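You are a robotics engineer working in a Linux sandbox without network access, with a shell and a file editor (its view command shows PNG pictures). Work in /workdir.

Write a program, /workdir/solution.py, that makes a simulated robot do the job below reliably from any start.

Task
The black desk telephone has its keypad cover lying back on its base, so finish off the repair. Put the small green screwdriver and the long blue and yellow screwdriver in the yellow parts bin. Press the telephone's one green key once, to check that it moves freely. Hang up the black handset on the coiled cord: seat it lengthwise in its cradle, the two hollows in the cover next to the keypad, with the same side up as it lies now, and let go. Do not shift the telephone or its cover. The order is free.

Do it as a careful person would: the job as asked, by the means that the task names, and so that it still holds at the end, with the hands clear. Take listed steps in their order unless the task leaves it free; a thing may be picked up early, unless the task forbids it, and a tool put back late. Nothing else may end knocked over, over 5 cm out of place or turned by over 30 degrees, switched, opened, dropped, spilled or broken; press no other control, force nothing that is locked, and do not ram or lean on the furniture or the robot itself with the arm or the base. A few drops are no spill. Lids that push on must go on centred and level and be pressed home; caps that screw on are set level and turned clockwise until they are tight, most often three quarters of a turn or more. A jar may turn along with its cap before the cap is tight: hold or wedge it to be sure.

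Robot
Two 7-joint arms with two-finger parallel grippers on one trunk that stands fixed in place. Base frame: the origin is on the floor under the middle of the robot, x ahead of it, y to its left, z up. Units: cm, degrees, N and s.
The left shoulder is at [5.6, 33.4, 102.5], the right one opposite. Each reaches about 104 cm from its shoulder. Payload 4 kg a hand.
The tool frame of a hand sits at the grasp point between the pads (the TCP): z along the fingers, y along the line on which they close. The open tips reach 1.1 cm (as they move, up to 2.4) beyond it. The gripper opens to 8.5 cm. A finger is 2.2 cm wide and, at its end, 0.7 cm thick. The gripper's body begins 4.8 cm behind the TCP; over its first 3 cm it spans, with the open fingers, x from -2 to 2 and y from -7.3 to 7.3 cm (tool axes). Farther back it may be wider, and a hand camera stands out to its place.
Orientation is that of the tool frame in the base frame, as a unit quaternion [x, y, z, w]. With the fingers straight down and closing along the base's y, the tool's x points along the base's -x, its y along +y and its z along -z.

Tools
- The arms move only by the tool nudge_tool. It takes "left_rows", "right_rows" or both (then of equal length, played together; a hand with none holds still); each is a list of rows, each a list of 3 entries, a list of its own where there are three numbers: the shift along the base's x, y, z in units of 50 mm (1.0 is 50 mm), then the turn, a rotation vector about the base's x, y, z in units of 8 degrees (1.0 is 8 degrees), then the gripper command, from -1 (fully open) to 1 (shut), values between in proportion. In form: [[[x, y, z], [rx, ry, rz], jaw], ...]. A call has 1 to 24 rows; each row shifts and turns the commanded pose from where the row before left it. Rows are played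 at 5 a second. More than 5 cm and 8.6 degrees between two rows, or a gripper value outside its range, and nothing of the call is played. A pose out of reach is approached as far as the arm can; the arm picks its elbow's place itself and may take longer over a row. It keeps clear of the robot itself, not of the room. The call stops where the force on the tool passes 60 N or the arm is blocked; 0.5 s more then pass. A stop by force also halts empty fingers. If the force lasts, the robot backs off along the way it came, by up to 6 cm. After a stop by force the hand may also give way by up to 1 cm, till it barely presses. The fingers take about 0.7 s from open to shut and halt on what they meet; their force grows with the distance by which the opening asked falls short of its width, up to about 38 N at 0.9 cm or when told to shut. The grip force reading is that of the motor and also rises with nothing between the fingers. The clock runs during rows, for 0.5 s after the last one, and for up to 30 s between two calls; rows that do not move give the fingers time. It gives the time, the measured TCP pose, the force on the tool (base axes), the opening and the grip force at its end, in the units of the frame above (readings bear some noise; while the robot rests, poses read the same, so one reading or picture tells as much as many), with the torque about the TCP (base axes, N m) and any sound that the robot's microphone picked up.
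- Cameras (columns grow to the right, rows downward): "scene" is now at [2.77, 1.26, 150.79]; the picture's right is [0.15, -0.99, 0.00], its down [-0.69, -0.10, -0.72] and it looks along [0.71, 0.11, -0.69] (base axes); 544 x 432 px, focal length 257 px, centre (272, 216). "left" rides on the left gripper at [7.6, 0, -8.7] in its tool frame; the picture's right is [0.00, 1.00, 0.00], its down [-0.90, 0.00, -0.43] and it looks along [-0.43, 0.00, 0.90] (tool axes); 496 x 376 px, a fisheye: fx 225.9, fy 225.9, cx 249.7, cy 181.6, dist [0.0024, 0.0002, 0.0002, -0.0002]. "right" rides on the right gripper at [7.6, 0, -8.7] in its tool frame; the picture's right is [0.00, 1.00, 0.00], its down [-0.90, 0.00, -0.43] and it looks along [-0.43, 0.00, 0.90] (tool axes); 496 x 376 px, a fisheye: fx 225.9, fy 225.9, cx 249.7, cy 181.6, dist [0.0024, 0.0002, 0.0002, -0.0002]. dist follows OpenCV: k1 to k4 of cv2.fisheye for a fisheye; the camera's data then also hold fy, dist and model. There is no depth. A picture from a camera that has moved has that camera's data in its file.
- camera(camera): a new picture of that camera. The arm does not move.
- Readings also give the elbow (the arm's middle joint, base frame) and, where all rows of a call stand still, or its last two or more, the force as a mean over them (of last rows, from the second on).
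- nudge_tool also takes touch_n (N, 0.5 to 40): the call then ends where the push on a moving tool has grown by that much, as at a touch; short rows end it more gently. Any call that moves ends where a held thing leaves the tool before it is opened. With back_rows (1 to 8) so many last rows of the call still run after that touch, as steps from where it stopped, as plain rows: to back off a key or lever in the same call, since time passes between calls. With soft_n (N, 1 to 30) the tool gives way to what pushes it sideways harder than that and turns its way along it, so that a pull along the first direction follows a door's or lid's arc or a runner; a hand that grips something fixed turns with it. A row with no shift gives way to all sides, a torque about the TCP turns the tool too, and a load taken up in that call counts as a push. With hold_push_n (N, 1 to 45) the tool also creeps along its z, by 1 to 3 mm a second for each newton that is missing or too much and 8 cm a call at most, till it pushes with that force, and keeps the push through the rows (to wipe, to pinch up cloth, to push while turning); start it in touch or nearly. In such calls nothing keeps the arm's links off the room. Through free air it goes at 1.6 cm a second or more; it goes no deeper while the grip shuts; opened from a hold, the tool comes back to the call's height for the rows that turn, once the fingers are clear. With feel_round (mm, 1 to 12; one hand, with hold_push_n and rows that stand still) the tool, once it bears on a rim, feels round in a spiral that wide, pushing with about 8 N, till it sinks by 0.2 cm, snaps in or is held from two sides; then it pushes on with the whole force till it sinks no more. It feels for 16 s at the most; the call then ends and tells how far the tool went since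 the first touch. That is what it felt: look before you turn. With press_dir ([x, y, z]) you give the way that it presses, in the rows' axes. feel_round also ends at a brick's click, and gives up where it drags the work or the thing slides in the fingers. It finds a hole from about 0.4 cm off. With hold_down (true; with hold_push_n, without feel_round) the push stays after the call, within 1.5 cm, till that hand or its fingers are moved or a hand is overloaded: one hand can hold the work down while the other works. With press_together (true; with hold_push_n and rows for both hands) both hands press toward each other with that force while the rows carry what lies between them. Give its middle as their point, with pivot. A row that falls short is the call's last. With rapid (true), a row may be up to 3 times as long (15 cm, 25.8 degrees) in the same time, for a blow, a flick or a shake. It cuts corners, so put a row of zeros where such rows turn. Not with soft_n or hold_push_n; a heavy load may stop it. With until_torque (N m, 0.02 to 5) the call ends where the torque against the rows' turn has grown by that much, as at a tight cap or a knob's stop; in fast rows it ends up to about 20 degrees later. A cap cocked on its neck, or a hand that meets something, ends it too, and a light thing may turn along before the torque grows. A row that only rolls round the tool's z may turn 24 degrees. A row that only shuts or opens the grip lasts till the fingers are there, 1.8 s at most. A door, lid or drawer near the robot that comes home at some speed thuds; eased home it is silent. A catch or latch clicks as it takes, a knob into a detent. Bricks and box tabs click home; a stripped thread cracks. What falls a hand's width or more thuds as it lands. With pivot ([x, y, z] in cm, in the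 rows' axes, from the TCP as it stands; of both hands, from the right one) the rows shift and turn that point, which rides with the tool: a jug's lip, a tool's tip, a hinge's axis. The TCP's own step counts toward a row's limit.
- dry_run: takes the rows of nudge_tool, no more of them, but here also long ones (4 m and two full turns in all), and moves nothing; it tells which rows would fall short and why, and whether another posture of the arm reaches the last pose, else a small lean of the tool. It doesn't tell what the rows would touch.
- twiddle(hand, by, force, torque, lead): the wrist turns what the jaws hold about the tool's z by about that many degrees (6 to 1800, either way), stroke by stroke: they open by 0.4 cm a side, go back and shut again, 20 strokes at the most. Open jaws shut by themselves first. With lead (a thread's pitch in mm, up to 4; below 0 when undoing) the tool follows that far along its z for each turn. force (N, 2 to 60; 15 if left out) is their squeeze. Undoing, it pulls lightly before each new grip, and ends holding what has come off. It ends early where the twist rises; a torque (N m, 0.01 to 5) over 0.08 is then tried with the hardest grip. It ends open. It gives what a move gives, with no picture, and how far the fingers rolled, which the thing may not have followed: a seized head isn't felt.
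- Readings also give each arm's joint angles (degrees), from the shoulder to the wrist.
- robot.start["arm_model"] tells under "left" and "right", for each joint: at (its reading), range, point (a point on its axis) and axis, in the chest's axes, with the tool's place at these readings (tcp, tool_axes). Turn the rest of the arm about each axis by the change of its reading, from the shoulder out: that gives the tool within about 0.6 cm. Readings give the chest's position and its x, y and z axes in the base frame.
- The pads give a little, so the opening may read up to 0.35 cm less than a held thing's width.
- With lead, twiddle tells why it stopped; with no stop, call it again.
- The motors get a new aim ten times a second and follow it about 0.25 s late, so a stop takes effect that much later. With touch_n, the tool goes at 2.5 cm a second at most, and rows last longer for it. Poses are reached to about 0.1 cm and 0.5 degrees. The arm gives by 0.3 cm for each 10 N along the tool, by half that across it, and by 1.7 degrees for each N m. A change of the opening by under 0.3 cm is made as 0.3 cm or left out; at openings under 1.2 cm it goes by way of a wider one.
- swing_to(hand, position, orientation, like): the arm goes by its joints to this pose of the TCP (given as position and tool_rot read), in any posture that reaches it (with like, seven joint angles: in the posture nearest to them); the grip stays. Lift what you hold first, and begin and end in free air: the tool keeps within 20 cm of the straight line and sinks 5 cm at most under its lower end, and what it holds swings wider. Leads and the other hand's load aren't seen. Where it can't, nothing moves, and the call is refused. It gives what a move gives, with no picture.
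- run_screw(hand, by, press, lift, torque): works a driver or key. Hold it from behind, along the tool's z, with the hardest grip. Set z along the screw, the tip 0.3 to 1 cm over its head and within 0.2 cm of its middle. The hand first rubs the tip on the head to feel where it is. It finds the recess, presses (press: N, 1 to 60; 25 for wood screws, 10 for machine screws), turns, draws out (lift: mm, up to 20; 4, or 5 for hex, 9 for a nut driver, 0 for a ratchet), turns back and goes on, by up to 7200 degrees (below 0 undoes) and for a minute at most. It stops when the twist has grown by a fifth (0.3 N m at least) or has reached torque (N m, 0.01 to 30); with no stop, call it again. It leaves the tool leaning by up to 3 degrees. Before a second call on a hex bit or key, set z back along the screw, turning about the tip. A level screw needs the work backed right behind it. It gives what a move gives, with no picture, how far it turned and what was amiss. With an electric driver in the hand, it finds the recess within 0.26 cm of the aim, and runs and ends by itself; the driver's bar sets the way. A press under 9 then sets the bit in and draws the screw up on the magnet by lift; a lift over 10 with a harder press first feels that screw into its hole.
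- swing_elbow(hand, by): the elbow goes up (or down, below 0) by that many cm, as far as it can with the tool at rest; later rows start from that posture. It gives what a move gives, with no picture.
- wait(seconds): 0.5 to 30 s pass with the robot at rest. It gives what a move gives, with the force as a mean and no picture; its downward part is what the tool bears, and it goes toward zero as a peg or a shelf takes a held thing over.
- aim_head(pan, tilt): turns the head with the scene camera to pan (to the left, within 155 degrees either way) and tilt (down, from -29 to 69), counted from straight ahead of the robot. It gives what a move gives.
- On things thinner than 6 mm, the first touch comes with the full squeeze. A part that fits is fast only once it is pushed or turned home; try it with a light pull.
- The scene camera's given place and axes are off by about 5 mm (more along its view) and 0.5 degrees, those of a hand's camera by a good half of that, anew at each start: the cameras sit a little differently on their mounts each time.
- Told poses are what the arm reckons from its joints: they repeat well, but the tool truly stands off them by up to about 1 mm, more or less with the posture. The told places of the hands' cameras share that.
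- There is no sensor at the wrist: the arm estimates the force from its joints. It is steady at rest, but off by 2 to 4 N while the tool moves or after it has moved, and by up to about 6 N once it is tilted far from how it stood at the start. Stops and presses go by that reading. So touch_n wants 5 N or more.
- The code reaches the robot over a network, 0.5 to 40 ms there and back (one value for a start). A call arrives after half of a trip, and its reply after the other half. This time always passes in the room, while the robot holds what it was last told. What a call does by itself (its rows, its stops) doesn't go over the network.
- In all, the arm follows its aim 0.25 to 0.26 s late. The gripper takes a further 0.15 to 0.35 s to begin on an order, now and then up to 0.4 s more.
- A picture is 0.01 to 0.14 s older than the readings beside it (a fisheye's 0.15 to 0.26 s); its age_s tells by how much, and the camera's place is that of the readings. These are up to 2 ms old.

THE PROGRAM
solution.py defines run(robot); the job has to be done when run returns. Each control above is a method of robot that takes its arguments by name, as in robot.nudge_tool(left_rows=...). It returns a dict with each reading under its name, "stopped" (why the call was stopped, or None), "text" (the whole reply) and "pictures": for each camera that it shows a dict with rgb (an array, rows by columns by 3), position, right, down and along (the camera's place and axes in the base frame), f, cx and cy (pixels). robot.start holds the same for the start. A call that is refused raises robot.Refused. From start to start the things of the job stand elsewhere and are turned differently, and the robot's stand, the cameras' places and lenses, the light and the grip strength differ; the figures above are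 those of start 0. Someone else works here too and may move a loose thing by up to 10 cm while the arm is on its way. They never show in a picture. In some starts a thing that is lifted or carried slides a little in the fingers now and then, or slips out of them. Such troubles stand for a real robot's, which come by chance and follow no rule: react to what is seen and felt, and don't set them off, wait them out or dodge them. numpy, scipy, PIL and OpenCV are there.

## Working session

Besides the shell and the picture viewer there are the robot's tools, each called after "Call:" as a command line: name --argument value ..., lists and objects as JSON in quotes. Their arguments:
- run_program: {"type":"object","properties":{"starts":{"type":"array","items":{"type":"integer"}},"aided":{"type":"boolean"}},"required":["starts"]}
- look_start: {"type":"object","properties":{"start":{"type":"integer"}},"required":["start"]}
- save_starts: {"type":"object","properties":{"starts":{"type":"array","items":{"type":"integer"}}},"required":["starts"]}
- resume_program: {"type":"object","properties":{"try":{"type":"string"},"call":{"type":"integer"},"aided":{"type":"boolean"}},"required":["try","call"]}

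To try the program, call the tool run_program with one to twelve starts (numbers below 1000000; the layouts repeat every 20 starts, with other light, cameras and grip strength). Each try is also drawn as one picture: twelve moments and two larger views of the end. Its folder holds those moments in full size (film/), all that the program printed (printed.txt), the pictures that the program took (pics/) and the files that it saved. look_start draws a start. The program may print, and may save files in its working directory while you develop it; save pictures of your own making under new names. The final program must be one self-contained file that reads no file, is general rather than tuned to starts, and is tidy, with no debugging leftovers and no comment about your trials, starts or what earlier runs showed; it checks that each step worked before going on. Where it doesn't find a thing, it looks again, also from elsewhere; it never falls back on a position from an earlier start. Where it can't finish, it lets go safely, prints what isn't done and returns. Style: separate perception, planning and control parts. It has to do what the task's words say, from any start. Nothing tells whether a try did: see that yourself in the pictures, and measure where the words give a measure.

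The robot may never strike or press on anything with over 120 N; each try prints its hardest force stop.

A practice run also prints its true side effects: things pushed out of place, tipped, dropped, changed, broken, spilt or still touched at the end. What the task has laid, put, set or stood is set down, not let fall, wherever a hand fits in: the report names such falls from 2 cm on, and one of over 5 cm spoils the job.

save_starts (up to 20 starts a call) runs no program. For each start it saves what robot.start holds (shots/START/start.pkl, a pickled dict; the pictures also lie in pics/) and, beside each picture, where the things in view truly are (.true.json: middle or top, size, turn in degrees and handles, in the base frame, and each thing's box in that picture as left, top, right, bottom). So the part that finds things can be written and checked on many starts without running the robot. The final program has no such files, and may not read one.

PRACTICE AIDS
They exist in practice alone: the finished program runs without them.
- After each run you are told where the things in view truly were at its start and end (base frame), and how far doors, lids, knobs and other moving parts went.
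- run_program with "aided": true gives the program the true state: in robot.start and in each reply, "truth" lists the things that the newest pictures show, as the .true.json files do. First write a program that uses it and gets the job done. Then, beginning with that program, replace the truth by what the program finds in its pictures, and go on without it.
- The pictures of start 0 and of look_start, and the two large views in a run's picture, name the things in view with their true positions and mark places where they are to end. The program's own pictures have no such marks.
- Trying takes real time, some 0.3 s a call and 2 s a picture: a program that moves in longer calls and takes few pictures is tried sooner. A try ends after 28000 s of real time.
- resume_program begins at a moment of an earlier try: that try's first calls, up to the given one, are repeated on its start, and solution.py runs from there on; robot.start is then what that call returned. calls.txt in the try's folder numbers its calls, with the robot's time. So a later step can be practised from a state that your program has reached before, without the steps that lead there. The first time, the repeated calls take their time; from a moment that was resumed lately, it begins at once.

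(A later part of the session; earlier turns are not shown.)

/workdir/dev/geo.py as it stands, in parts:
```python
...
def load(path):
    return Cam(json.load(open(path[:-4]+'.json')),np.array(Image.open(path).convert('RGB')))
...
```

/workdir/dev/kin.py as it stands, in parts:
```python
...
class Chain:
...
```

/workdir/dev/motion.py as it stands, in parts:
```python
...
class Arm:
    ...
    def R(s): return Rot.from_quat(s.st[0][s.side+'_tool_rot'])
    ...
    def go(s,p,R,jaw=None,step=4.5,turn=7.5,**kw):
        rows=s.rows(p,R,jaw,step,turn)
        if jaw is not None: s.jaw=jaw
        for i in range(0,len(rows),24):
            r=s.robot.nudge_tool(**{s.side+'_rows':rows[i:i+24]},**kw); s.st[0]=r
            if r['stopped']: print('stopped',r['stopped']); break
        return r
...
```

View /workdir/view/a.png

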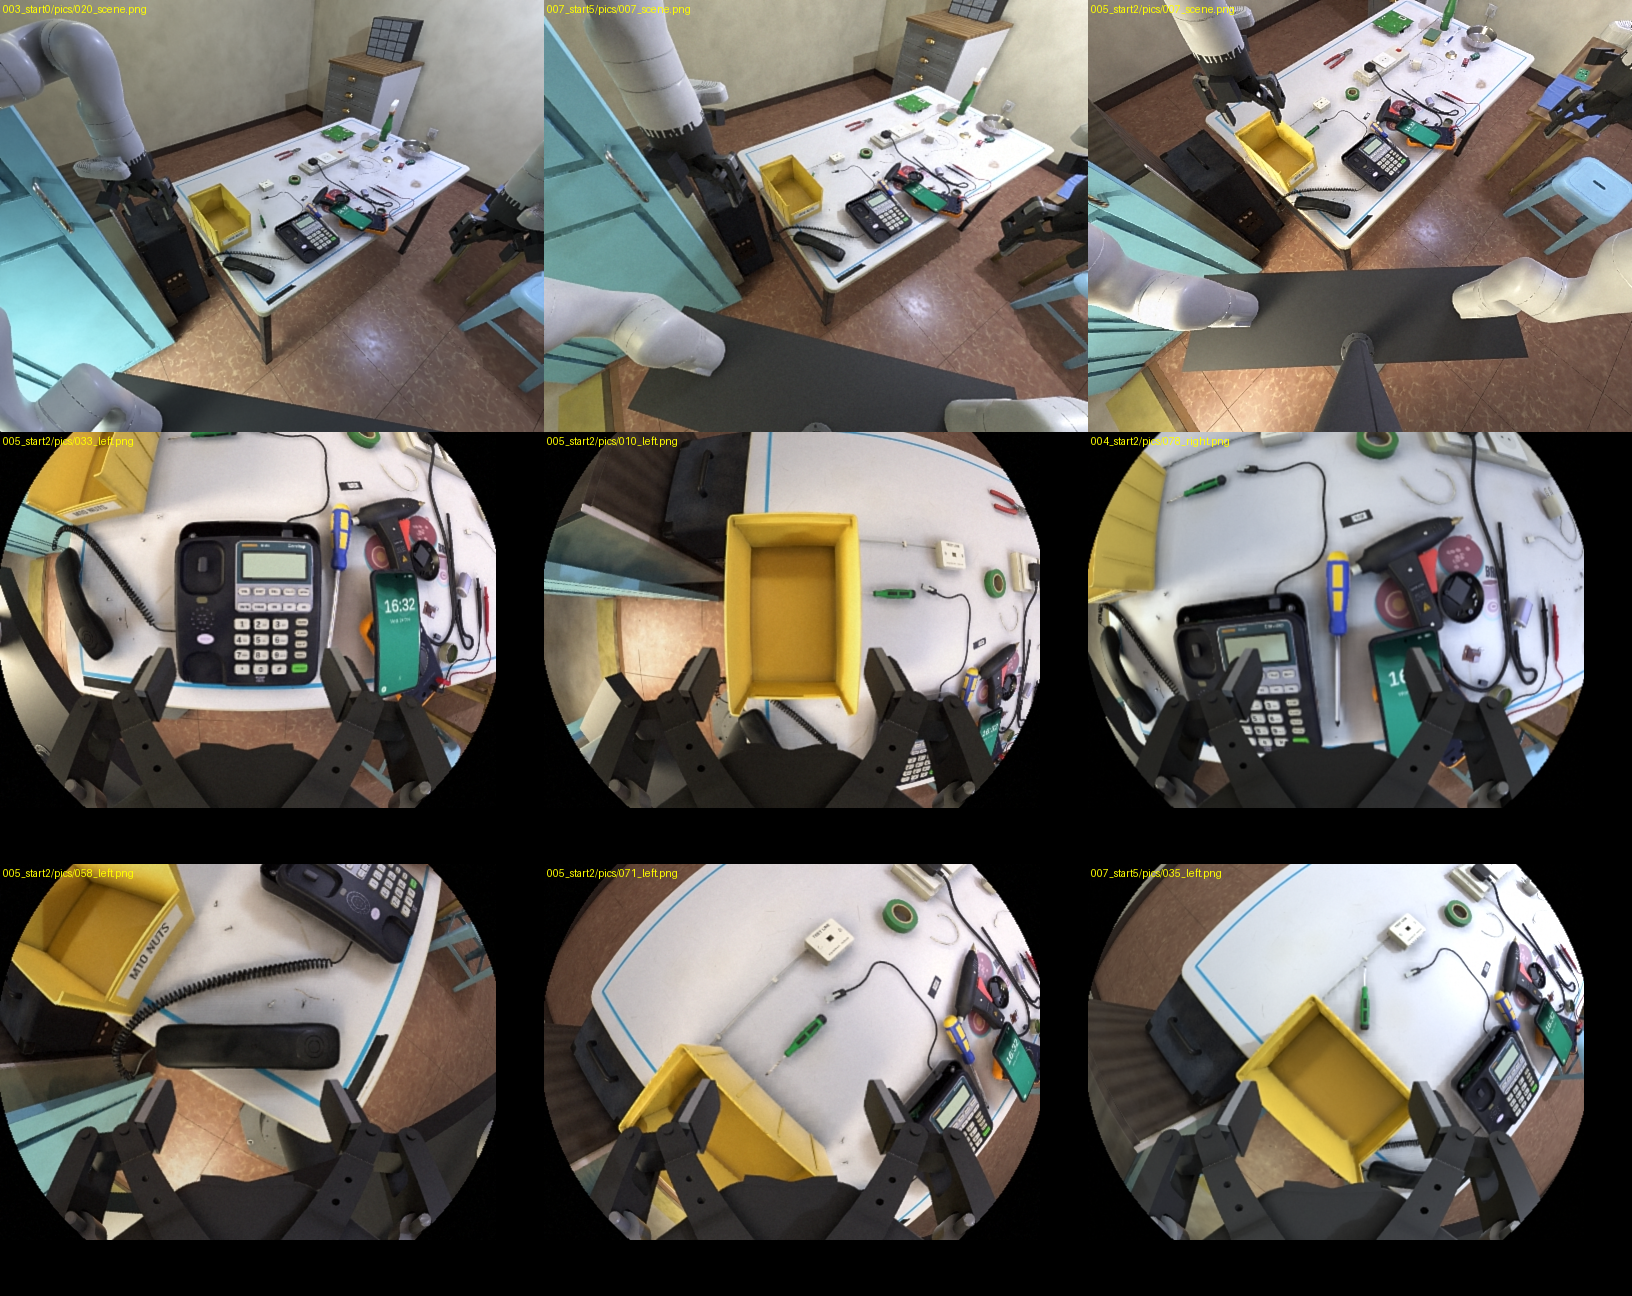

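```bash
cd /workdir && cat > dev/layouts.py <<'EOF'
import pickle, json, numpy as np
GREEN_EXTRA={5:([79.6,20.9,75.6],None)}
def things(i):
    th={}
    for c in ['scene','left','right']:
        for t in json.load(open(f'/workdir/shots/{i}/pics/000_{c}.true.json'))['things']:
            th.setdefault(t['name'],t)
    return th
if __name__=='__main__':
    for i in range(20):
        th=things(i); g=th.get('green screwdriver'); b=th.get('parts bin')
        s=pickle.load(open(f'/workdir/shots/{i}/start.pkl','rb'))
        gl=np.hypot(g['centre'][0]-6,g['centre'][1]-33) if g else 0
        print(i,'bin',b and b['centre'][:2],'green',g and (g['centre'][:2],g['yaw']),round(gl,1),'L',s['left_position'],'R',s['right_position'],round(s['left_joint angles'][6]),round(s['right_joint angles'][6]))
EOF
python dev/layouts.py; python - <<'EOF'
import pickle,json
s=pickle.load(open('/workdir/shots/0/start.pkl','rb'))
print(s['arm_model']['left']); print(s.keys())
print(open('/workdir/shots/0/pics/000_scene.true.json').read()[:1500])
EOF
python - <<'EOF'
import sys; sys.path.insert(0,'/workdir/dev')
from geo import *
ims=[]
for f in ['058_left','062_left','066_left','081_right','084_right','050_left']:
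    im=np.array(Image.open('/workdir/runs/005_start2/pics/'+f+'.png').convert('RGB'))
    im=(255*(im/255.)**0.6).astype(np.uint8); ims.append(cv2.resize(im,None,fx=1.25,fy=1.25,interpolation=cv2.INTER_CUBIC))
Image.fromarray(np.vstack([np.hstack(ims[:3]),np.hstack(ims[3:])])).save('/workdir/view/a.png')
EOF
```

```text
0 bin [71.1, 32.9] green ([78.2, 17.9], 23.0) 73.8 L [46.11, 28.75, 109.08] R [36.76, -8.03, 116.66] 141 140
1 bin [64.0, 32.9] green ([77.4, 28.4], 36.0) 71.5 L [38.14, 25.66, 118.48] R [45.12, -8.9, 109.64] 166 142
2 bin [56.9, 25.8] green ([69.9, 17.6], 135.0) 65.7 L [42.6, 17.27, 113.84] R [42.0, -18.76, 115.42] 150 148
3 bin [67.5, 15.2] green ([78.4, 0.2], 21.0) 79.5 L [36.75, 7.95, 117.42] R [45.0, -30.53, 110.81] 140 140
4 bin [67.5, 36.4] green ([61.1, 13.8], -131.0) 58.3 L [36.15, 28.45, 117.08] R [44.41, -11.9, 109.76] 147 142
5 bin [64.0, 25.8] green None 0 L [30.17, 58.36, 118.17] R [34.47, -14.99, 117.77] -131 148
6 bin [60.4, 22.3] green ([70.0, 5.5], -71.0) 69.7 L [35.92, 11.22, 115.0] R [42.43, -17.53, 113.07] 143 147
7 bin [67.5, 36.4] green ([76.4, 21.6], 103.0) 71.3 L [40.29, 22.11, 116.59] R [37.06, -6.52, 115.54] 156 139
8 bin [56.9, 25.8] green ([69.3, 7.6], 33.0) 68.2 L [43.54, 14.78, 114.18] R [42.78, -16.9, 109.89] 146 143
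9 bin [64.0, 18.8] green ([71.6, -0.9], -56.0) 73.8 L [35.81, 11.58, 115.26] R [40.62, -21.48, 108.97] 143 141
10 bin [71.1, 25.8] green ([78.4, 11.3], 16.0) 75.6 L [42.89, 16.55, 112.54] R [43.55, -14.79, 114.33] 149 146
11 bin [56.9, 18.8] green ([69.9, 6.7], -155.0) 69.1 L [35.46, 12.39, 115.33] R [34.62, -14.8, 117.78] 145 148
12 bin [60.5, 22.3] green ([71.0, 12.3], 95.0) 68.2 L [34.94, 13.91, 118.96] R [41.71, -19.42, 113.57] 146 148
13 bin [64.0, 25.8] green ([71.1, 8.2], -14.0) 69.7 L [40.01, 22.67, 112.71] R [35.7, -11.79, 115.44] 152 145
14 bin [60.4, 22.3] green ([73.7, 13.7], 122.0) 70.4 L [41.65, 19.5, 116.39] R [41.02, -20.77, 109.42] 152 139
15 bin [67.5, 29.3] green ([74.0, 16.8], -175.0) 69.9 L [41.58, 19.52, 116.21] R [35.65, -12.15, 117.52] 153 144
16 bin [64.0, 25.8] green ([72.6, 12.6], -166.0) 69.7 L [42.12, 18.4, 109.44] R [34.5, -15.09, 117.0] 147 147
17 bin [60.4, 22.3] green ([71.7, 0.3], -132.0) 73.4 L [42.18, 18.39, 114.37] R [34.5, -14.94, 116.76] 152 146
18 bin [56.9, 25.8] green ([65.2, 8.9], 64.0) 63.9 L [41.19, 20.44, 110.16] R [34.38, -15.27, 117.59] 156 148
19 bin [64.0, 32.9] green ([70.3, 15.9], 83.0) 66.5 L [39.27, 23.92, 110.85] R [45.04, -9.18, 112.5] 127 144
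{'at': [-41.93, 33.63, -84.5, 82.38, 33.54, 93.31, 140.72], 'range': [[-175.0, 175.0], [-126.0, 126.0], [-175.0, 175.0], [2.0, 145.0], [-175.0, 175.0], [-117.0, 117.0], [-175.0, 175.0]], 'point': [[6.0, 33.0, -12.84], [5.64, 33.4, 0.0], [13.88, 41.66, 17.52], [22.2, 49.05, 35.39], [37.95, 35.47, 36.94], [46.13, 28.77, 37.56], [46.12, 28.76, 20.81]], 'axis': [[0.0, 0.0, -1.0], [-0.6683, 0.7439, 0.0], [0.412, 0.3701, 0.8326], [0.5526, 0.6251, -0.5513], [0.7727, -0.6321, 0.0579], [0.6331, 0.7741, 0.0003], [0.0003, 0.0002, -1.0]], 'slides': [False, False, False, False, False, False, False], 'tcp': [46.12, 28.76, 6.61], 'tool_axes': [[-1.0, -0.0001, -0.0003], [-0.0001, 1.0, 0.0002], [0.0003, 0.0002, -1.0]]}
dict_keys(['stopped', 'text', 'clock', 'left_position', 'left_tool_rot', 'left_wrist_force', 'left_torque', 'left_grip_width', 'left_gripper_force', 'left_joint angles', 'left_elbow', 'right_position', 'right_tool_rot', 'right_wrist_force', 'right_torque', 'right_grip_width', 'right_gripper_force', 'right_joint angles', 'right_elbow', 'chest position', 'chest axes', 'head pan, tilt', 'pictures', 'arm_model'])
{"time_s": 0.0, "things": [{"name": "green screwdriver", "centre": [78.2, 17.9, 75.6], "size": [11.9, 1.5, 1.5], "yaw": 23.0, "tilt": 3, "foot_top_z": [74.6, 76.7], "box": [258, 209, 266, 229]}, {"name": "parts bin", "centre": [71.1, 32.9, 81.2], "size": [15.0, 23.5, 12.5], "yaw": -45.0, "tilt": 0, "foot_top_z": [75.0, 87.5], "handles": [[63.0, 24.8, 81.5]], "box": [187, 183, 252, 252]}, {"name": "blue screwdriver", "centre": [80.1, -7.6, 75.9], "size": [22.0, 2.7, 2.7], "yaw": -141.0, "tilt": 3, "foot_top_z": [73.9, 77.9], "box": [306, 202, 340, 238]}, {"name": "telephone handset", "centre": [51.4, 17.6, 77.0], "size": [4.9, 19.2, 4.0], "yaw": 166.0, "tilt": 0, "foot_top_z":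 [75.0, 79.0], "box": [222, 256, 276, 285]}, {"name": "handset cradle", "top": [64.0, 0.7, 77.7], "size": [5.4, 19.8], "yaw": -45.0}, {"name": "coiled cord", "centre": [56.9, 21.1, 75.5], "corners": [[54.8, 33.3, 74.9], [51.3, 32.5, 74.5], [60.5, 2.5, 75.9], [60.5, 2.5, 75.9]], "top_z": 76.4, "box": [204, 251, 294, 270]}, {"name": "strip of black tape", "centre": [44.7, 5.0, 75.0], "size": [11.7, 1.8, 0.0], "yaw": -45.0, "tilt": 0, "foot_top_z": [75.0, 75.0], "box": [265, 284, 296, 306]}]}
```

View /workdir/view/a.png

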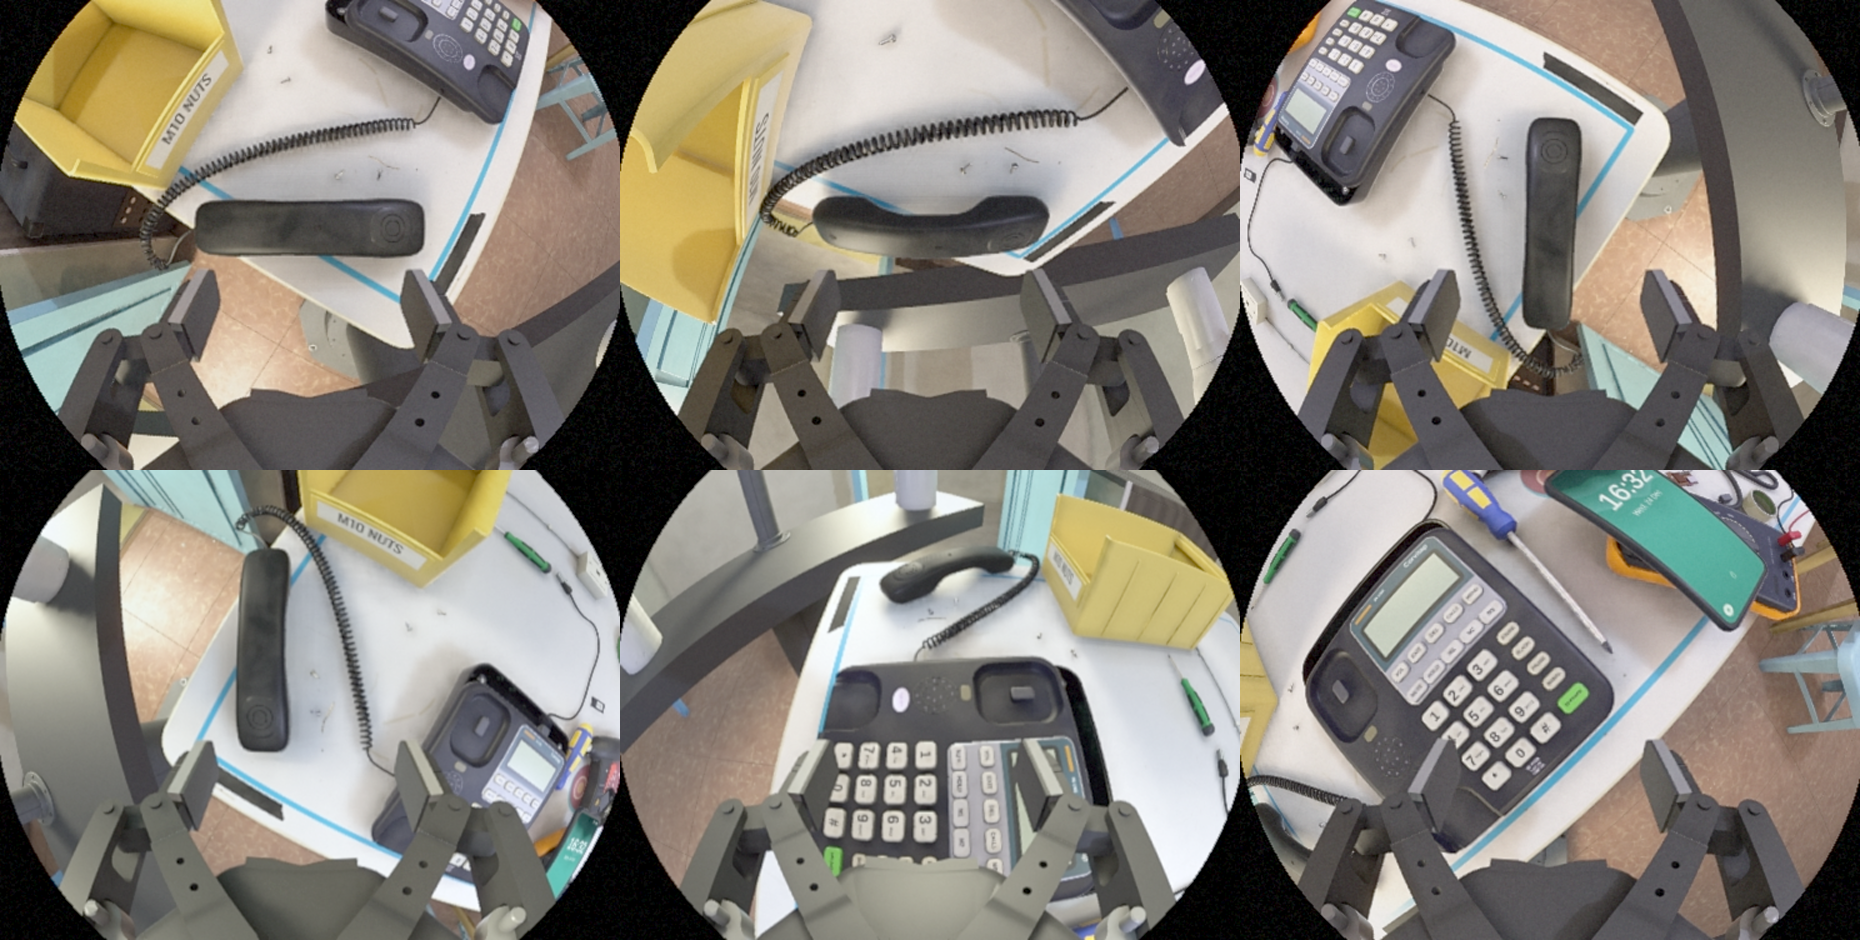

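```bash
mkdir -p /workdir/src && cd /workdir && cat > src/a_geometry.py <<'EOF'
"""Finish the telephone repair: press the green key, stow both screwdrivers, hang up the handset.

The parts, in order: geometry, shapes, perception, planning, control and the job itself.
Lengths are in cm, angles in degrees, and a pose is a 4 x 4 matrix in the robot's base frame.
"""
import itertools
from dataclasses import dataclass, field
from functools import lru_cache

import cv2
import numpy as np
from numpy.linalg import inv, norm
from scipy import ndimage
from scipy.optimize import least_squares
from scipy.spatial.transform import Rotation

# ======================================================================================
# Geometry
# ======================================================================================


def shift(x=0.0, y=0.0, z=0.0):
    """The pose of a translation; arrays give a stack of poses."""
    offset = np.stack(np.broadcast_arrays(x, y, z), -1)
    pose = np.tile(np.eye(4), offset.shape[:-1] + (1, 1))
    pose[..., :3, 3] = offset
    return pose


def turn(axis, degrees):
    """The pose of a rotation about "x", "y" or "z"; an array gives a stack of poses."""
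    i, j = {"x": (1, 2), "y": (2, 0), "z": (0, 1)}[axis]
    angle = np.radians(degrees)
    pose = np.tile(np.eye(4), np.shape(angle) + (1, 1))
    pose[..., i, i] = pose[..., j, j] = np.cos(angle)
    pose[..., j, i], pose[..., i, j] = np.sin(angle), -np.sin(angle)
    return pose


def rigid(position, rotation):
    pose = shift(*position)
    pose[:3, :3] = rotation.as_matrix()
    return pose


def twist(values):
    """The pose of three shifts and a rotation vector."""
    return rigid(values[:3], Rotation.from_rotvec(values[3:], degrees=True))


def origin(pose):
    return pose[..., :3, 3]


def rotation_of(pose):
    return Rotation.from_matrix(pose[..., :3, :3])


def heading(pose):
    return np.degrees(np.arctan2(pose[..., 1, 0], pose[..., 0, 0]))


def mapped(pose, points):
    """Rows of points, taken from the frame of each pose to the frame around it."""
    return np.asarray(points, float) @ np.swapaxes(pose[..., :3, :3], -1, -2) + pose[..., None, :3, 3]


def apart(a, b):
    """The distance and the angle between two poses."""
    return norm(origin(a) - origin(b)), np.degrees(rotation_of(inv(a) @ b).magnitude())


def wrapped(degrees):
    return (degrees + 180.0) % 360.0 - 180.0


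def combinations(*choices):
    """Every combination of the choices, as one flat array for each."""
    return [grid.ravel() for grid in np.meshgrid(*choices, indexing="ij")]


def along_line(corners, step=1.0):
    """Points at most a step apart on the line through the corners."""
    corners = np.asarray(corners, float)
    pieces = [np.linspace(a, b, int(norm(b - a) / step) + 1, endpoint=False)
              for a, b in zip(corners, corners[1:])]
    return np.vstack(pieces + [corners[-1:]])


def tool_pose(position, yaw, lean=0.0, roll=0.0):
    """Fingers down, the camera's side toward yaw, the tips swung toward that side by lean."""
    return shift(*position) @ turn("z", yaw) @ turn("x", roll) @ turn("y", -lean) @ turn("x", 180.0)


EOF
cat > src/b_shapes.py <<'EOF'
# ======================================================================================
# Shapes: what the hand and the things look like, each in its own frame
# ======================================================================================

TABLE = 75.0
WIDE_OPEN = 8.5
CAMERA_MOUNT = shift(7.6, 0.0, -8.7) @ turn("y", -25.5) @ turn("z", 90.0)


def finger_reach(opening):
    """How far the tips stand beyond the TCP."""
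    return np.sqrt(5.75 ** 2 - (opening / 2 - 0.57) ** 2) - 3.3


def finger_outline(opening):
    """Corners (half thickness, y, z) along a finger's outside, from its pad to the palm."""
    pad, tip = opening / 2, finger_reach(opening)
    swing = np.radians(40.06) - np.arcsin((pad - 0.57) / 5.75)
    knuckle_y = 3.81 + 3.15 * np.cos(swing) + 0.41 * np.sin(swing)
    knuckle_z = -8.35 + 3.15 * np.sin(swing) - 0.41 * np.cos(swing)
    return np.array([(1.1, pad, tip), (1.1, pad + 0.75, tip), (1.1, pad + 0.8, tip - 2.6),
                     (1.5, pad + 3.15, tip - 4.7), (1.5, knuckle_y, knuckle_z + 0.4),
                     (1.5, knuckle_y, knuckle_z - 0.5), (1.5, 3.75, -9.3)])


def mirrored(points):
    return np.vstack([np.asarray(points) * (x, y, 1) for x in (1, -1) for y in (1, -1)])


@lru_cache(maxsize=None)
def hand_points(opening):
    """Points on the edges of the fingers, palm, wrist and cameras."""
    ring = np.radians(np.arange(0, 91, 30))
    rings = [np.c_[radius * np.cos(ring), radius * np.sin(ring), np.full(len(ring), z)]
             for radius, z in ((3.75, -9.5), (3.75, -12.0), (4.7, -14.0), (4.7, -17.0), (4.7, -21.0))]
    boxes = [(6.6, 1.5, -9.6), (9.2, 1.5, -8.3), (10.2, 1.5, -10.4), (5.0, 1.5, -10.5),
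             (-5.4, 2.0, -8.1), (-5.4, 2.0, -12.2), (-2.8, 2.0, -8.1), (7.5, 4.5, -14.0), (7.5, 4.5, -17.0)]
    return np.vstack([mirrored(along_line(finger_outline(opening), 1.2)), mirrored(np.vstack(rings)),
                      boxes, np.multiply(boxes, (1, -1, 1))])


@dataclass(eq=False)
class Shape:
    """A loose thing as a union of balls (x, y, z, radius), long in x and gripped on that axis."""
    name: str
    balls: np.ndarray
    rest_height: float
    droop: float
    width: float
    grips: tuple
    deepest_bite: float
    shaft: np.ndarray = field(default_factory=lambda: np.empty((0, 4)))

    @property
    def whole(self):
        return np.vstack([self.balls, self.shaft])

    def lying(self, x, y, yaw, floor=TABLE):
        return shift(x, y, floor + self.rest_height) @ turn("z", yaw) @ turn("y", self.droop)


def turned_profile(*profile):
    """Balls that fill a round part, from pairs (x, radius)."""
    x, radius = along_line(profile, 0.35).T
    return np.c_[x, 0 * x, 0 * x, radius]


BLUE = Shape("blue screwdriver",
             turned_profile((-9.8, 1.2), (-9.3, 1.33), (-6.5, 1.33), (-5.5, 1.22), (-4.5, 1.1),
                            (-3.5, 0.94), (-2.4, 1.05)),
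             rest_height=0.9, droop=3.0, width=2.7, grips=(-6.5, -5.7, -7.3), deepest_bite=1.2,
             shaft=turned_profile((-1.4, 0.3), (10.7, 0.3)))
GREEN = Shape("green screwdriver",
              turned_profile((-5.25, 0.7), (-4.8, 0.77), (-0.4, 0.77), (0.7, 0.48), (1.35, 0.48)),
              rest_height=0.63, droop=3.0, width=1.55, grips=(-2.2, -1.2, -3.2, -4.2), deepest_bite=1.2,
              shaft=turned_profile((1.8, 0.15), (5.8, 0.15)))
HANDSET = Shape("handset", np.array([(x, y, z, 1.0) for x, z in ((-8.6, -2), (-7, -2), (-4, -.4), (0, 0), (4, -.3), (7, -2), (8.6, -2)) for y in (-1.4, 1.4)]),
                rest_height=3.0, droop=0.0, width=4.3, grips=(0.0,), deepest_bite=1.3)

# The bin's frame is on the table under its middle; y runs from its low front to its back.
BIN_HALF = np.array([7.5, 11.75])
BIN_INSIDE = np.array([6.95, 11.1])
BIN_HEIGHT, BIN_FRONT_HEIGHT, BIN_FLOOR, BIN_LEDGE = 12.5, 6.5, 0.3, 10.2

# The telephone's frame is on the table under its cover's middle; y runs from the keys to the display.
COVER_SLOPE = 5.0
KEY_PLANE = shift(z=3.97) @ turn("x", COVER_SLOPE)
GREEN_KEY = (6.31, -6.6, 1.93, 1.06)
KEYS = np.array([GREEN_KEY]
                + [(x, y, 1.75, 1.27) for x in (-0.66, 1.57, 3.8) for y in (-6.7, -4.87, -3.03, -1.19)]
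                + [(6.31, y, 1.5, 0.82) for y in (-4.92, -3.59, -2.27, -0.94)])
CRADLE = shift(-5.3, -1.15, 2.7) @ turn("x", COVER_SLOPE) @ turn("z", 90.0)
SEATED = CRADLE @ shift(z=HANDSET.rest_height)

# Blocks standing on the table: x, y, half width, half length, height.
BIN_BLOCKS = [(0.0, 0.0, *BIN_HALF, BIN_HEIGHT)]
PHONE_BLOCKS = [(0.0, 0.1, 8.75, 9.0, 3.7), (0.0, 4.0, 8.2, 4.8, 4.5), (0.1, 2.2, 8.9, 9.2, 3.4)]
HANDSET_BLOCKS = [(0.0, 0.0, 9.6, 2.45, 4.0)]


EOF
cat > src/d_planning.py <<'EOF'
# ======================================================================================
# Planning: pure geometry, from the poses of things to poses of the hands
# ======================================================================================

APPROACH = 8.0
RELEASE_GAP = 1.6


def penalty(margin, wanted, least=0.0):
    """0 for an ample margin, rising to 1 at the least one and infinite below that."""
    return np.where(margin < least, np.inf, np.clip((wanted - margin) / (wanted - least), 0, None) ** 2)


class Reach:
    """An arm's postures with the elbow at its highest."""
    UPPER_ARM, FOREARM, HAND, LONGEST = 42.08, 31.43, 30.95, 72.8

    def __init__(self, side, shoulder):
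        self.side, self.shoulder = side, np.asarray(shoulder, float)

    def solve(self, tool):
        """The joint angles as for a right arm, and the distance from shoulder to wrist."""
        wrist = origin(tool) - self.HAND * tool[..., :3, 2] - self.shoulder
        distance = norm(wrist, axis=-1)
        azimuth = np.degrees(np.arctan2(wrist[..., 1], wrist[..., 0]))
        bend = np.arccos(np.clip((distance ** 2 - self.UPPER_ARM ** 2 - self.FOREARM ** 2)
                                 / (2 * self.UPPER_ARM * self.FOREARM), -1, 1))
        lift = np.arccos(wrist[..., 2] / distance) - np.arctan2(
            self.FOREARM * np.sin(bend), self.UPPER_ARM + self.FOREARM * np.cos(bend))
        rest = turn("y", -np.degrees(lift + bend)) @ turn("z", -azimuth) @ tool @ turn("z", 180.0)
        wrist_angles = (-np.arctan2(rest[..., 1, 2], rest[..., 0, 2]), np.arccos(np.clip(rest[..., 2, 2], -1, 1)),
                        -np.arctan2(rest[..., 2, 1], -rest[..., 2, 0]))
        return np.degrees(np.stack([np.radians(azimuth), lift, 0 * lift, bend, *wrist_angles], -1)), distance

    def joints(self, tool):
        sign = 1 if self.side == "right" else -1
        return self.solve(tool)[0] * (sign, 1, sign, 1, sign, 1, sign)

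    def strain(self, tool):
        """How near the poses are to the arm's limits; infinite beyond them."""
        joints, distance = self.solve(tool)
        return (penalty(self.LONGEST - distance, 2.0) + penalty(distance - 35.0, 5.0)
                + penalty(113.0 - joints[..., 5], 6.0) + penalty(joints[..., 5] - 20.0, 15.0)
                + penalty(100.0 - np.abs(joints[..., 4]), 20.0) + penalty(166.0 - np.abs(joints[..., 6]), 15.0))

    def strain_from_above(self, tool):
        return np.maximum(self.strain(tool), self.strain(shift(z=APPROACH) @ tool))

    def raised(self, tool, height):
        """The pose above a tool pose, leaning toward the shoulder as far as the reach calls for."""
        x, y, z = origin(tool)
        outward = np.degrees(np.arctan2(y - self.shoulder[1], x - self.shoulder[0]))
        leans = np.arange(0.0, 41.0, 2.0)
        options = (shift(x, y, height) @ turn("z", outward) @ turn("y", -leans) @ turn("z", -outward)
                   @ shift(-x, -y, -z) @ tool)
        return options[np.argmin(self.strain(options) + leans / 20)]

    def tilt_and_spin(self, tool):
        """An orientation as a tilt from the vertical and a spin that counts the wrist's winding."""
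        across = np.cross((0, 0, -1), tool[:3, 2])
        tilt = across / max(norm(across), 1e-9) * np.arccos(np.clip(-tool[2, 2], -1, 1))
        spin = heading(Rotation.from_rotvec(-tilt).as_matrix() @ tool[:3, :3])
        wound = self.solve(tool)[0][[0, 4, 6]].sum()
        return np.r_[np.degrees(tilt), wound + wrapped(spin - wound)]

    def path(self, start, goal, step):
        """Poses on a straight line, eased at both ends and turning the way the wrist can go."""
        a, b = (np.r_[origin(pose), self.tilt_and_spin(pose)] for pose in (start, goal))
        if apart(start, goal)[1] < 20:
            b[6] = a[6] + wrapped(b[6] - a[6])
        strides = max(norm(b[:3] - a[:3]) / step, (norm(b[3:6] - a[3:6]) + abs(b[6] - a[6])) / 7.0)
        shares = np.linspace(0, 1, int(1.3 * strides) + 2)
        shares -= 0.3 * np.sin(2 * np.pi * shares) / (2 * np.pi)
        return [twist(v[:6]) @ tool_pose((0, 0, 0), v[6]) for v in a + np.outer(shares, b - a)]


class Obstacles:
    """What stands on the table: known things as blocks, and the clutter seen in a picture."""

    def __init__(self, things, clutter=None):
        self.blocks = [(inv(shift(*origin(pose)[:2], TABLE) @ turn("z", heading(pose)) @ shift(x, y)), size)
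                       for pose, blocks in things if pose is not None for x, y, *size in blocks]
        self.clutter = clutter

    def gap(self, points):
        """The least distance to the blocks, for each set of points."""
        least = np.full(points.shape[:-2], np.inf)
        for frame, size in self.blocks:
            beyond = np.abs(mapped(frame, points)) - size
            distance = norm(np.maximum(beyond, 0), axis=-1) + np.minimum(beyond.max(-1), 0)
            least = np.minimum(least, distance.min(-1))
        return least

    def cost(self, points, wanted=1.0):
        cost = 2 * penalty(self.gap(points), wanted, 0.1)
        if self.clutter is not None:
            cost += np.clip((self.clutter.top(points) - points[..., 2]).max(-1), 0, 3)
        return cost


@dataclass
class Grasp:
    """A way to take a thing: hold is the thing's pose in the tool's frame once the fingers are shut."""
    side: str
    tool: np.ndarray
    opening: float
    hold: np.ndarray
    style: tuple
    cost: float


def lowest(tools, *openings):
    points = np.vstack([hand_points(opening) for opening in openings])
    return (tools[..., 2, :3] @ points.T).min(-1) + tools[..., 2, 3]


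def plan_grasps(shape, pose, reaches, obstacles, rolls=(0, 4, -4, 8, -8, 13, -13, 18, -18),
                fits=((0.0, 0.7), (0.0, 0.4), (0.5, 0.4), (1.0, 0.4), (1.5, 0.4))):
    """The best grasp of each style (place on the thing, camera's side, lean), the cheapest first.

    A fit is a pair: how far the hand stands off the thing's middle, and the gap at the nearer pad.
    """
    best = {}
    grip, flip, lean, roll = combinations(shape.grips, (0, 180), np.arange(-42, 43, 6), rolls)
    spot = mapped(pose, np.c_[grip, 0 * grip, 0 * grip])
    tilted = (shift(*spot.T) @ turn("z", heading(pose)) @ turn("x", roll) @ turn("z", flip)
              @ tool_pose((0, 0, 0), 0, lean) @ shift(z=-finger_reach(shape.width)))
    for (off, slack), sign in itertools.product(fits, (1, -1)):
        if off == 0 and sign < 0:
            continue
        opening = shape.width + 2 * (off + slack)
        aside = shift(*(sign * off * pose[:3, 1]))
        bite = np.minimum((lowest(tilted, opening, shape.width) - TABLE - 0.2) / -tilted[:, 2, 2], shape.deepest_bite)
        tools = aside @ tilted @ shift(z=bite)
        tips = mapped(tools, [(0, y * opening / 2, finger_reach(opening)) for y in (1, -1)])
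        cost = (2 * penalty(bite, 0.9, 0.1) + penalty(spot[:, 2] + 0.4 - tips[..., 2].max(-1), 0.4)
                + 0.1 * np.abs(grip - shape.grips[0]) + 0.3 * (lean / 30) ** 2 + 0.3 * (roll / 10) ** 2
                + 0.5 * off + (0.7 - slack))
        strains = [reach.strain_from_above(tools) for reach in reaches]
        usable = np.isfinite(cost + np.min(strains, 0))
        cost[usable] += obstacles.cost(mapped(tools[usable], hand_points(opening)))
        for reach, strain in zip(reaches, strains):
            for k in np.flatnonzero(np.isfinite(cost + strain)):
                style = (reach.side, grip[k], flip[k], lean[k])
                if style not in best or cost[k] + strain[k] < best[style].cost:
                    best[style] = Grasp(reach.side, tools[k], opening, inv(tools[k]) @ aside @ pose,
                                        style, cost[k] + strain[k])
    return sorted(best.values(), key=lambda grasp: grasp.cost)


def laid_down(shape, hold, yaw, roll, floor):
    """Poses of a held screwdriver and of the tool, as low over a floor as the opening hand allows."""
    upright = hold @ turn("x", np.degrees(np.arctan2(hold[2, 1], -hold[2, 2])))
    things = shape.lying(0, 0, yaw, floor) @ turn("x", roll)
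    tools = things @ inv(upright)
    drop = np.maximum(floor + 0.15 - lowest(tools, shape.width + RELEASE_GAP, shape.width), 0.1)
    cost = penalty(1.3 - drop, 1.1) + 0.2 * (roll / 20) ** 2
    return shift(z=drop) @ things, shift(z=drop) @ tools, cost


def plan_into_bin(shape, hold, reach, bin_pose, contents):
    """Where to let go of a held screwdriver in the bin: (cost, the tool's pose, the thing's pose)."""
    yaw, roll = combinations(np.arange(0, 360, 4), np.arange(-30, 31, 5))
    things, tools, cost = laid_down(shape, hold, yaw, roll, BIN_FLOOR)
    rod = np.vstack([shape.balls[:3], shape.balls[8:9], shape.shaft[-1:]])
    hand = hand_points(shape.width + RELEASE_GAP)
    points = np.concatenate([mapped(things, rod[:, :3]), mapped(tools, hand)], 1)
    radius = np.r_[rod[:, 3], np.zeros(len(hand))]
    x, y, z = np.moveaxis(points, -1, 0)

    inside = z < BIN_HEIGHT + 1.0
    wall = BIN_INSIDE[0] + 0.02 * z - radius
    left, right = np.where(inside, -wall - x, -np.inf).max(1), np.where(inside, wall - x, np.inf).min(1)
    behind_front = inside & ((z < BIN_FRONT_HEIGHT + 1.0) | (np.abs(x + (left + right)[:, None] / 2) > 4.0))
    front = np.where(behind_front, radius - BIN_INSIDE[1] - y, -np.inf).max(1)
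    back = np.where(inside, np.where(radius > 0, BIN_INSIDE[1] - radius, BIN_LEDGE) - y, np.inf).min(1)
    spare_x, spare_y = np.minimum((right - left) / 2, 1.2), np.minimum((back - front) / 2, 1.2)
    cost = cost + 3 * penalty(spare_x, 1.0, 0.2) + 3 * penalty(spare_y, 0.9, 0.2)

    k, share_x, share_y = combinations(np.flatnonzero(np.isfinite(cost)), (0, 1), (0, 0.5, 1))
    if not len(k):
        return np.inf, None, None
    spot = shift((left + spare_x + share_x[:, None] * (right - left - 2 * spare_x))[np.arange(len(k)), k],
                 (front + spare_y + share_y[:, None] * (back - front - 2 * spare_y))[np.arange(len(k)), k])
    cost = cost[k] + reach.strain_from_above(bin_pose @ spot @ tools[k])
    things, tools = spot @ things[k], spot @ tools[k]
    if len(contents):
        low = np.concatenate([mapped(things, shape.whole[::5, :3]),
                              mapped(tools, mirrored(finger_outline(shape.width + RELEASE_GAP)[1:2]))], 1)
        distance = norm(low[:, :, None, :2] - mapped(inv(bin_pose), contents)[:, :2], axis=-1).min((1, 2))
        cost += 0.6 * penalty(distance, 2.5)
    else:
        cost += 0.08 * (BIN_INSIDE[0] - np.abs(mapped(things, rod[:, :3])[..., 0]).min(1))
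    best = np.argmin(cost)
    return cost[best], bin_pose @ tools[best], bin_pose @ things[best]


EOF
cat > dev/plantest.py <<'EOF'
import sys,time; sys.path.insert(0,'dev')
from layouts import things
exec(open('src/a_geometry.py').read()+open('src/b_shapes.py').read()+open('src/d_planning.py').read())
np.set_printoptions(precision=1,suppress=True,linewidth=170)
reaches={'left':Reach('left',(6,33,102.5)),'right':Reach('right',(6,-33,102.5))}
def layout(i):
    th=things(i); b=th['parts bin']['centre']
    B=shift(b[0],b[1],TABLE)@turn('z',-45); C=B@shift(17.71,-27.73)
    P=C@shift(5.3,1.15); blue=BLUE.lying(*origin(C@shift(17.36,5.52))[:2],-141); H=HANDSET.lying(*origin(C@shift(-20.84,3.02))[:2],-104)
    g=th.get('green screwdriver',{'centre':[79.6,20.9],'yaw':5}); G=GREEN.lying(*g['centre'][:2],g['yaw'])
    return B,P,blue,H,G
if __name__=='__main__':
  # check posture
  import pickle; from kin import Chain
  s=pickle.load(open('shots/0/start.pkl','rb'))
  for side in reaches:
    T=tool_pose((60,10,85),30,20,12); p,R,_,_=Chain(s,side).fk(np.radians(reaches[side].joints(T))); print(side,reaches[side].joints(T),p,np.degrees(Rotation.from_matrix(R.T@T[:3,:3]).magnitude()))
  for i in range(20):
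    B,P,blue,H,G=layout(i); obs=Obstacles([(B,BIN_BLOCKS),(P,PHONE_BLOCKS),(H,HANDSET_BLOCKS)]); contents=np.empty((0,3))
    for shape,pose in ((GREEN,G),(BLUE,blue)):
        t=time.time(); gs=plan_grasps(shape,pose,list(reaches.values()),obs); t1=time.time()-t; best=(np.inf,)
        for g in gs:
            if g.cost>=best[0]: break
            c,tool,thing=plan_into_bin(shape,g.hold,reaches[g.side],B,contents)
            if c+g.cost<best[0]: best=(c+g.cost,g,c,tool,thing)
        if len(best)==1: print(i,shape.name[:4],'no direct; grasps',len(gs),[(g.style,round(g.cost,2)) for g in gs[:1]],round(time.time()-t,1)); continue
        _,g,c,tool,thing=best; loc=inv(B)@thing; roll=np.degrees(np.arcsin(tool[2,1])); r0=np.degrees(np.arcsin(g.tool[2,1]))
        bite=finger_reach(shape.width)-mapped(g.hold,[[g.style[1],0,0]])[0,2]
        print(i,shape.name[:4],g.side[0],np.array(g.style[1:]),'open',round(g.opening,1),'roll',round(r0),'bite %.2f gap %.2f'%(bite,obs.gap(mapped(g.tool,hand_points(g.opening)))),'cost %.2f %.2f'%(g.cost,c),'in bin',origin(loc),round(heading(loc)),'roll',round(roll),round(t1,1),round(time.time()-t,1))
        contents=mapped(thing,shape.whole[::4,:3])
EOF
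python dev/plantest.py
```

```text
left [ 35.   49.   -0.   72.9  26.2  62.7 -76. ] [59.9  9.9 85. ] 0.008297680474809693
right [ 34.2  48.3   0.   74.5 -16.3  37.2   5. ] [59.9 10.1 85. ] 0.005813174711110221
0 gree l [-2.2  0.   6. ] open 4.3 roll 0 bite 0.43 gap 0.92 cost 1.55 0.81 in bin [ 2.4 -2.6  1. ] 52 roll 5 0.1 1.1
0 blue no direct; grasps 12 [(('right', np.float64(-6.5), np.int64(180), np.int64(30)), np.float64(2.88))] 0.5
1 gree no direct; grasps 0 [] 0.1
1 blue r [ -5.7 180.   36. ] open 5.5 roll -4 bite 0.26 gap 0.12 cost 5.64 3.96 in bin [-2.4 -0.   1.8] -112 roll -20 0.1 0.8
2 gree l [ -2.2 180.    0. ] open 3.0 roll 0 bite 0.55 gap 4.29 cost 0.39 0.64 in bin [-0.7 -4.9  1.4] -56 roll -15 0.2 1.0
2 blue r [-5.7  0.   0. ] open 4.1 roll 8 bite 0.71 gap 0.70 cost 0.73 1.69 in bin [0.3 0.3 1.4] 64 roll -15 0.2 1.0
3 gree r [-4.2  0.  12. ] open 3.0 roll 0 bite 0.43 gap 1.56 cost 0.94 0.90 in bin [-2.8  0.7  1. ] 124 roll 5 0.1 0.8
3 blue r [ -5.7 180.   24. ] open 3.5 roll -8 bite 0.29 gap 0.53 cost 2.48 1.90 in bin [-0.9 -0.3  1.3] -120 roll 0 0.1 1.0
4 gree l [-4.2  0.  12. ] open 3.0 roll 0 bite 0.43 gap 0.58 cost 1.37 0.90 in bin [ 2.8 -4.9  1. ] -56 roll 5 0.2 1.1
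4 blue no direct; grasps 18 [(('right', np.float64(-7.3), np.int64(180), np.int64(24)), np.float64(2.13))] 0.7
5 gree l [-1.2  0.   6. ] open 5.3 roll 0 bite 0.38 gap 0.42 cost 3.14 0.80 in bin [ 2.5 -3.9  1.2] 52 roll 10 0.1 0.3
5 blue r [ -5.7 180.   30. ] open 3.5 roll -8 bite 0.19 gap 0.44 cost 3.34 2.41 in bin [-1.7 -0.   1.3] -116 roll -10 0.1 0.9
6 gree l [-2.2  0.   0. ] open 3.0 roll 0 bite 0.55 gap 3.46 cost 0.39 0.91 in bin [2.4 2.8 1.2] -52 roll -10 0.2 1.1
6 blue r [-6.5  0.  -6. ] open 4.1 roll 4 bite 0.79 gap 0.62 cost 0.47 2.23 in bin [0.2 0.4 1.8] 116 roll 20 0.2 0.9
7 gree l [ -2.2 180.    0. ] open 3.0 roll -4 bite 0.44 gap 4.98 cost 0.83 0.59 in bin [ 0.8 -4.9  1.3] -124 roll 15 0.1 1.4
7 blue no direct; grasps 18 [(('right', np.float64(-7.3), np.int64(180), np.int64(24)), np.float64(2.13))] 0.5
8 gree l [ -2.2 180.    0. ] open 3.0 roll 0 bite 0.55 gap 6.69 cost 0.39 0.64 in bin [-0.7 -4.9  1.4] -56 roll -15 0.2 2.2
8 blue r [-5.7  0.   0. ] open 4.1 roll 8 bite 0.71 gap 0.70 cost 0.73 1.69 in bin [0.3 0.3 1.4] 64 roll -15 0.2 1.0
9 gree l [-4.2  0.   6. ] open 3.0 roll 0 bite 0.54 gap 1.01 cost 0.62 0.86 in bin [-2.2 -0.1  1. ] 124 roll 5 0.1 1.3
9 blue r [ -7.3 180.   12. ] open 4.1 roll -4 bite 0.72 gap 0.57 cost 0.74 3.32 in bin [-0.4  1.2  2. ] 124 roll -25 0.3 1.1
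10 gree l [-1.2  0.  12. ] open 5.3 roll 0 bite 0.27 gap 0.83 cost 2.63 0.76 in bin [ 2.5 -2.6  1. ] 52 roll 5 0.1 0.5
10 blue r [ -5.7 180.   36. ] open 5.5 roll -4 bite 0.26 gap 0.12 cost 5.09 3.31 in bin [-2.  -0.   1.6] -112 roll -15 0.1 0.6
11 gree l [ -3.2 180.    6. ] open 3.0 roll 0 bite 0.49 gap 4.17 cost 0.65 0.57 in bin [-0.4 -5.2  1.4] -52 roll -15 0.1 1.7
11 blue r [-6.5  0.  -6. ] open 4.1 roll 4 bite 0.79 gap 0.62 cost 0.46 1.79 in bin [-0.3  0.2  1.6] 116 roll 15 0.2 1.1
12 gree l [ -2.2 180.    0. ] open 3.0 roll 0 bite 0.55 gap 3.21 cost 0.39 0.64 in bin [-0.7  0.1  1.4] 56 roll 15 0.2 1.3
12 blue r [-6.5  0.  -6. ] open 4.1 roll 4 bite 0.79 gap 0.62 cost 0.47 2.68 in bin [0.2 0.4 1.8] 116 roll 20 0.2 1.1
13 gree l [-2.2  0.   0. ] open 3.0 roll 0 bite 0.55 gap 2.42 cost 0.39 0.91 in bin [ 2.4 -1.3  1.2] -52 roll -10 0.1 0.9
13 blue r [ -5.7 180.   30. ] open 3.5 roll -8 bite 0.19 gap 0.44 cost 3.34 2.72 in bin [-1.7 -0.   1.3] -116 roll -10 0.1 1.1
14 gree l [ -2.2 180.    6. ] open 3.0 roll 0 bite 0.43 gap 3.41 cost 0.70 0.54 in bin [-1.  -5.2  1.4] -52 roll -15 0.1 0.8
14 blue r [-6.5  0.  -6. ] open 4.1 roll 4 bite 0.79 gap 0.62 cost 0.47 2.58 in bin [0.2 0.4 1.8] 116 roll 20 0.2 1.1
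15 gree l [ -3.2 180.    6. ] open 3.0 roll 0 bite 0.49 gap 1.24 cost 0.67 0.57 in bin [ 0.4 -5.2  1.4] -128 roll 15 0.1 0.3
15 blue r [ -6.5 180.   36. ] open 3.5 roll -8 bite 0.13 gap 0.26 cost 4.34 3.90 in bin [-2.9 -0.   1.7] -108 roll -20 0.1 0.8
16 gree l [ -3.2 180.    6. ] open 3.0 roll 0 bite 0.49 gap 2.52 cost 0.65 0.57 in bin [-0.4 -5.2  1.4] -52 roll -15 0.1 1.4
16 blue r [ -5.7 180.   30. ] open 3.5 roll -8 bite 0.19 gap 0.44 cost 3.34 2.49 in bin [ 1.7 -0.   1.3] -64 roll 10 0.2 1.0
17 gree r [ -4.2 180.   18. ] open 3.0 roll 0 bite 0.33 gap 6.48 cost 1.34 0.36 in bin [-0.  -3.7  1. ] -160 roll -5 0.1 2.3
17 blue r [-6.5  0.  -6. ] open 4.1 roll 4 bite 0.79 gap 0.62 cost 0.47 2.55 in bin [0.2 0.4 1.8] 116 roll 20 0.2 1.1
18 gree l [ -2.2 180.    0. ] open 3.0 roll 0 bite 0.55 gap 4.19 cost 0.39 0.64 in bin [-0.7  0.1  1.4] 56 roll 15 0.2 3.0
18 blue r [-5.7  0.   0. ] open 4.1 roll 8 bite 0.71 gap 0.70 cost 0.73 1.71 in bin [0.3 0.3 1.4] 64 roll -15 0.2 0.8
19 gree l [ -2.2 180.    0. ] open 3.0 roll 0 bite 0.55 gap 2.43 cost 0.39 0.64 in bin [ 0.7 -4.9  1.4] -124 roll 15 0.3 2.3
19 blue r [ -5.7 180.   36. ] open 5.5 roll -4 bite 0.26 gap 0.12 cost 5.64 3.43 in bin [-2.4 -0.   1.8] -112 roll -20 0.1 0.9
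```

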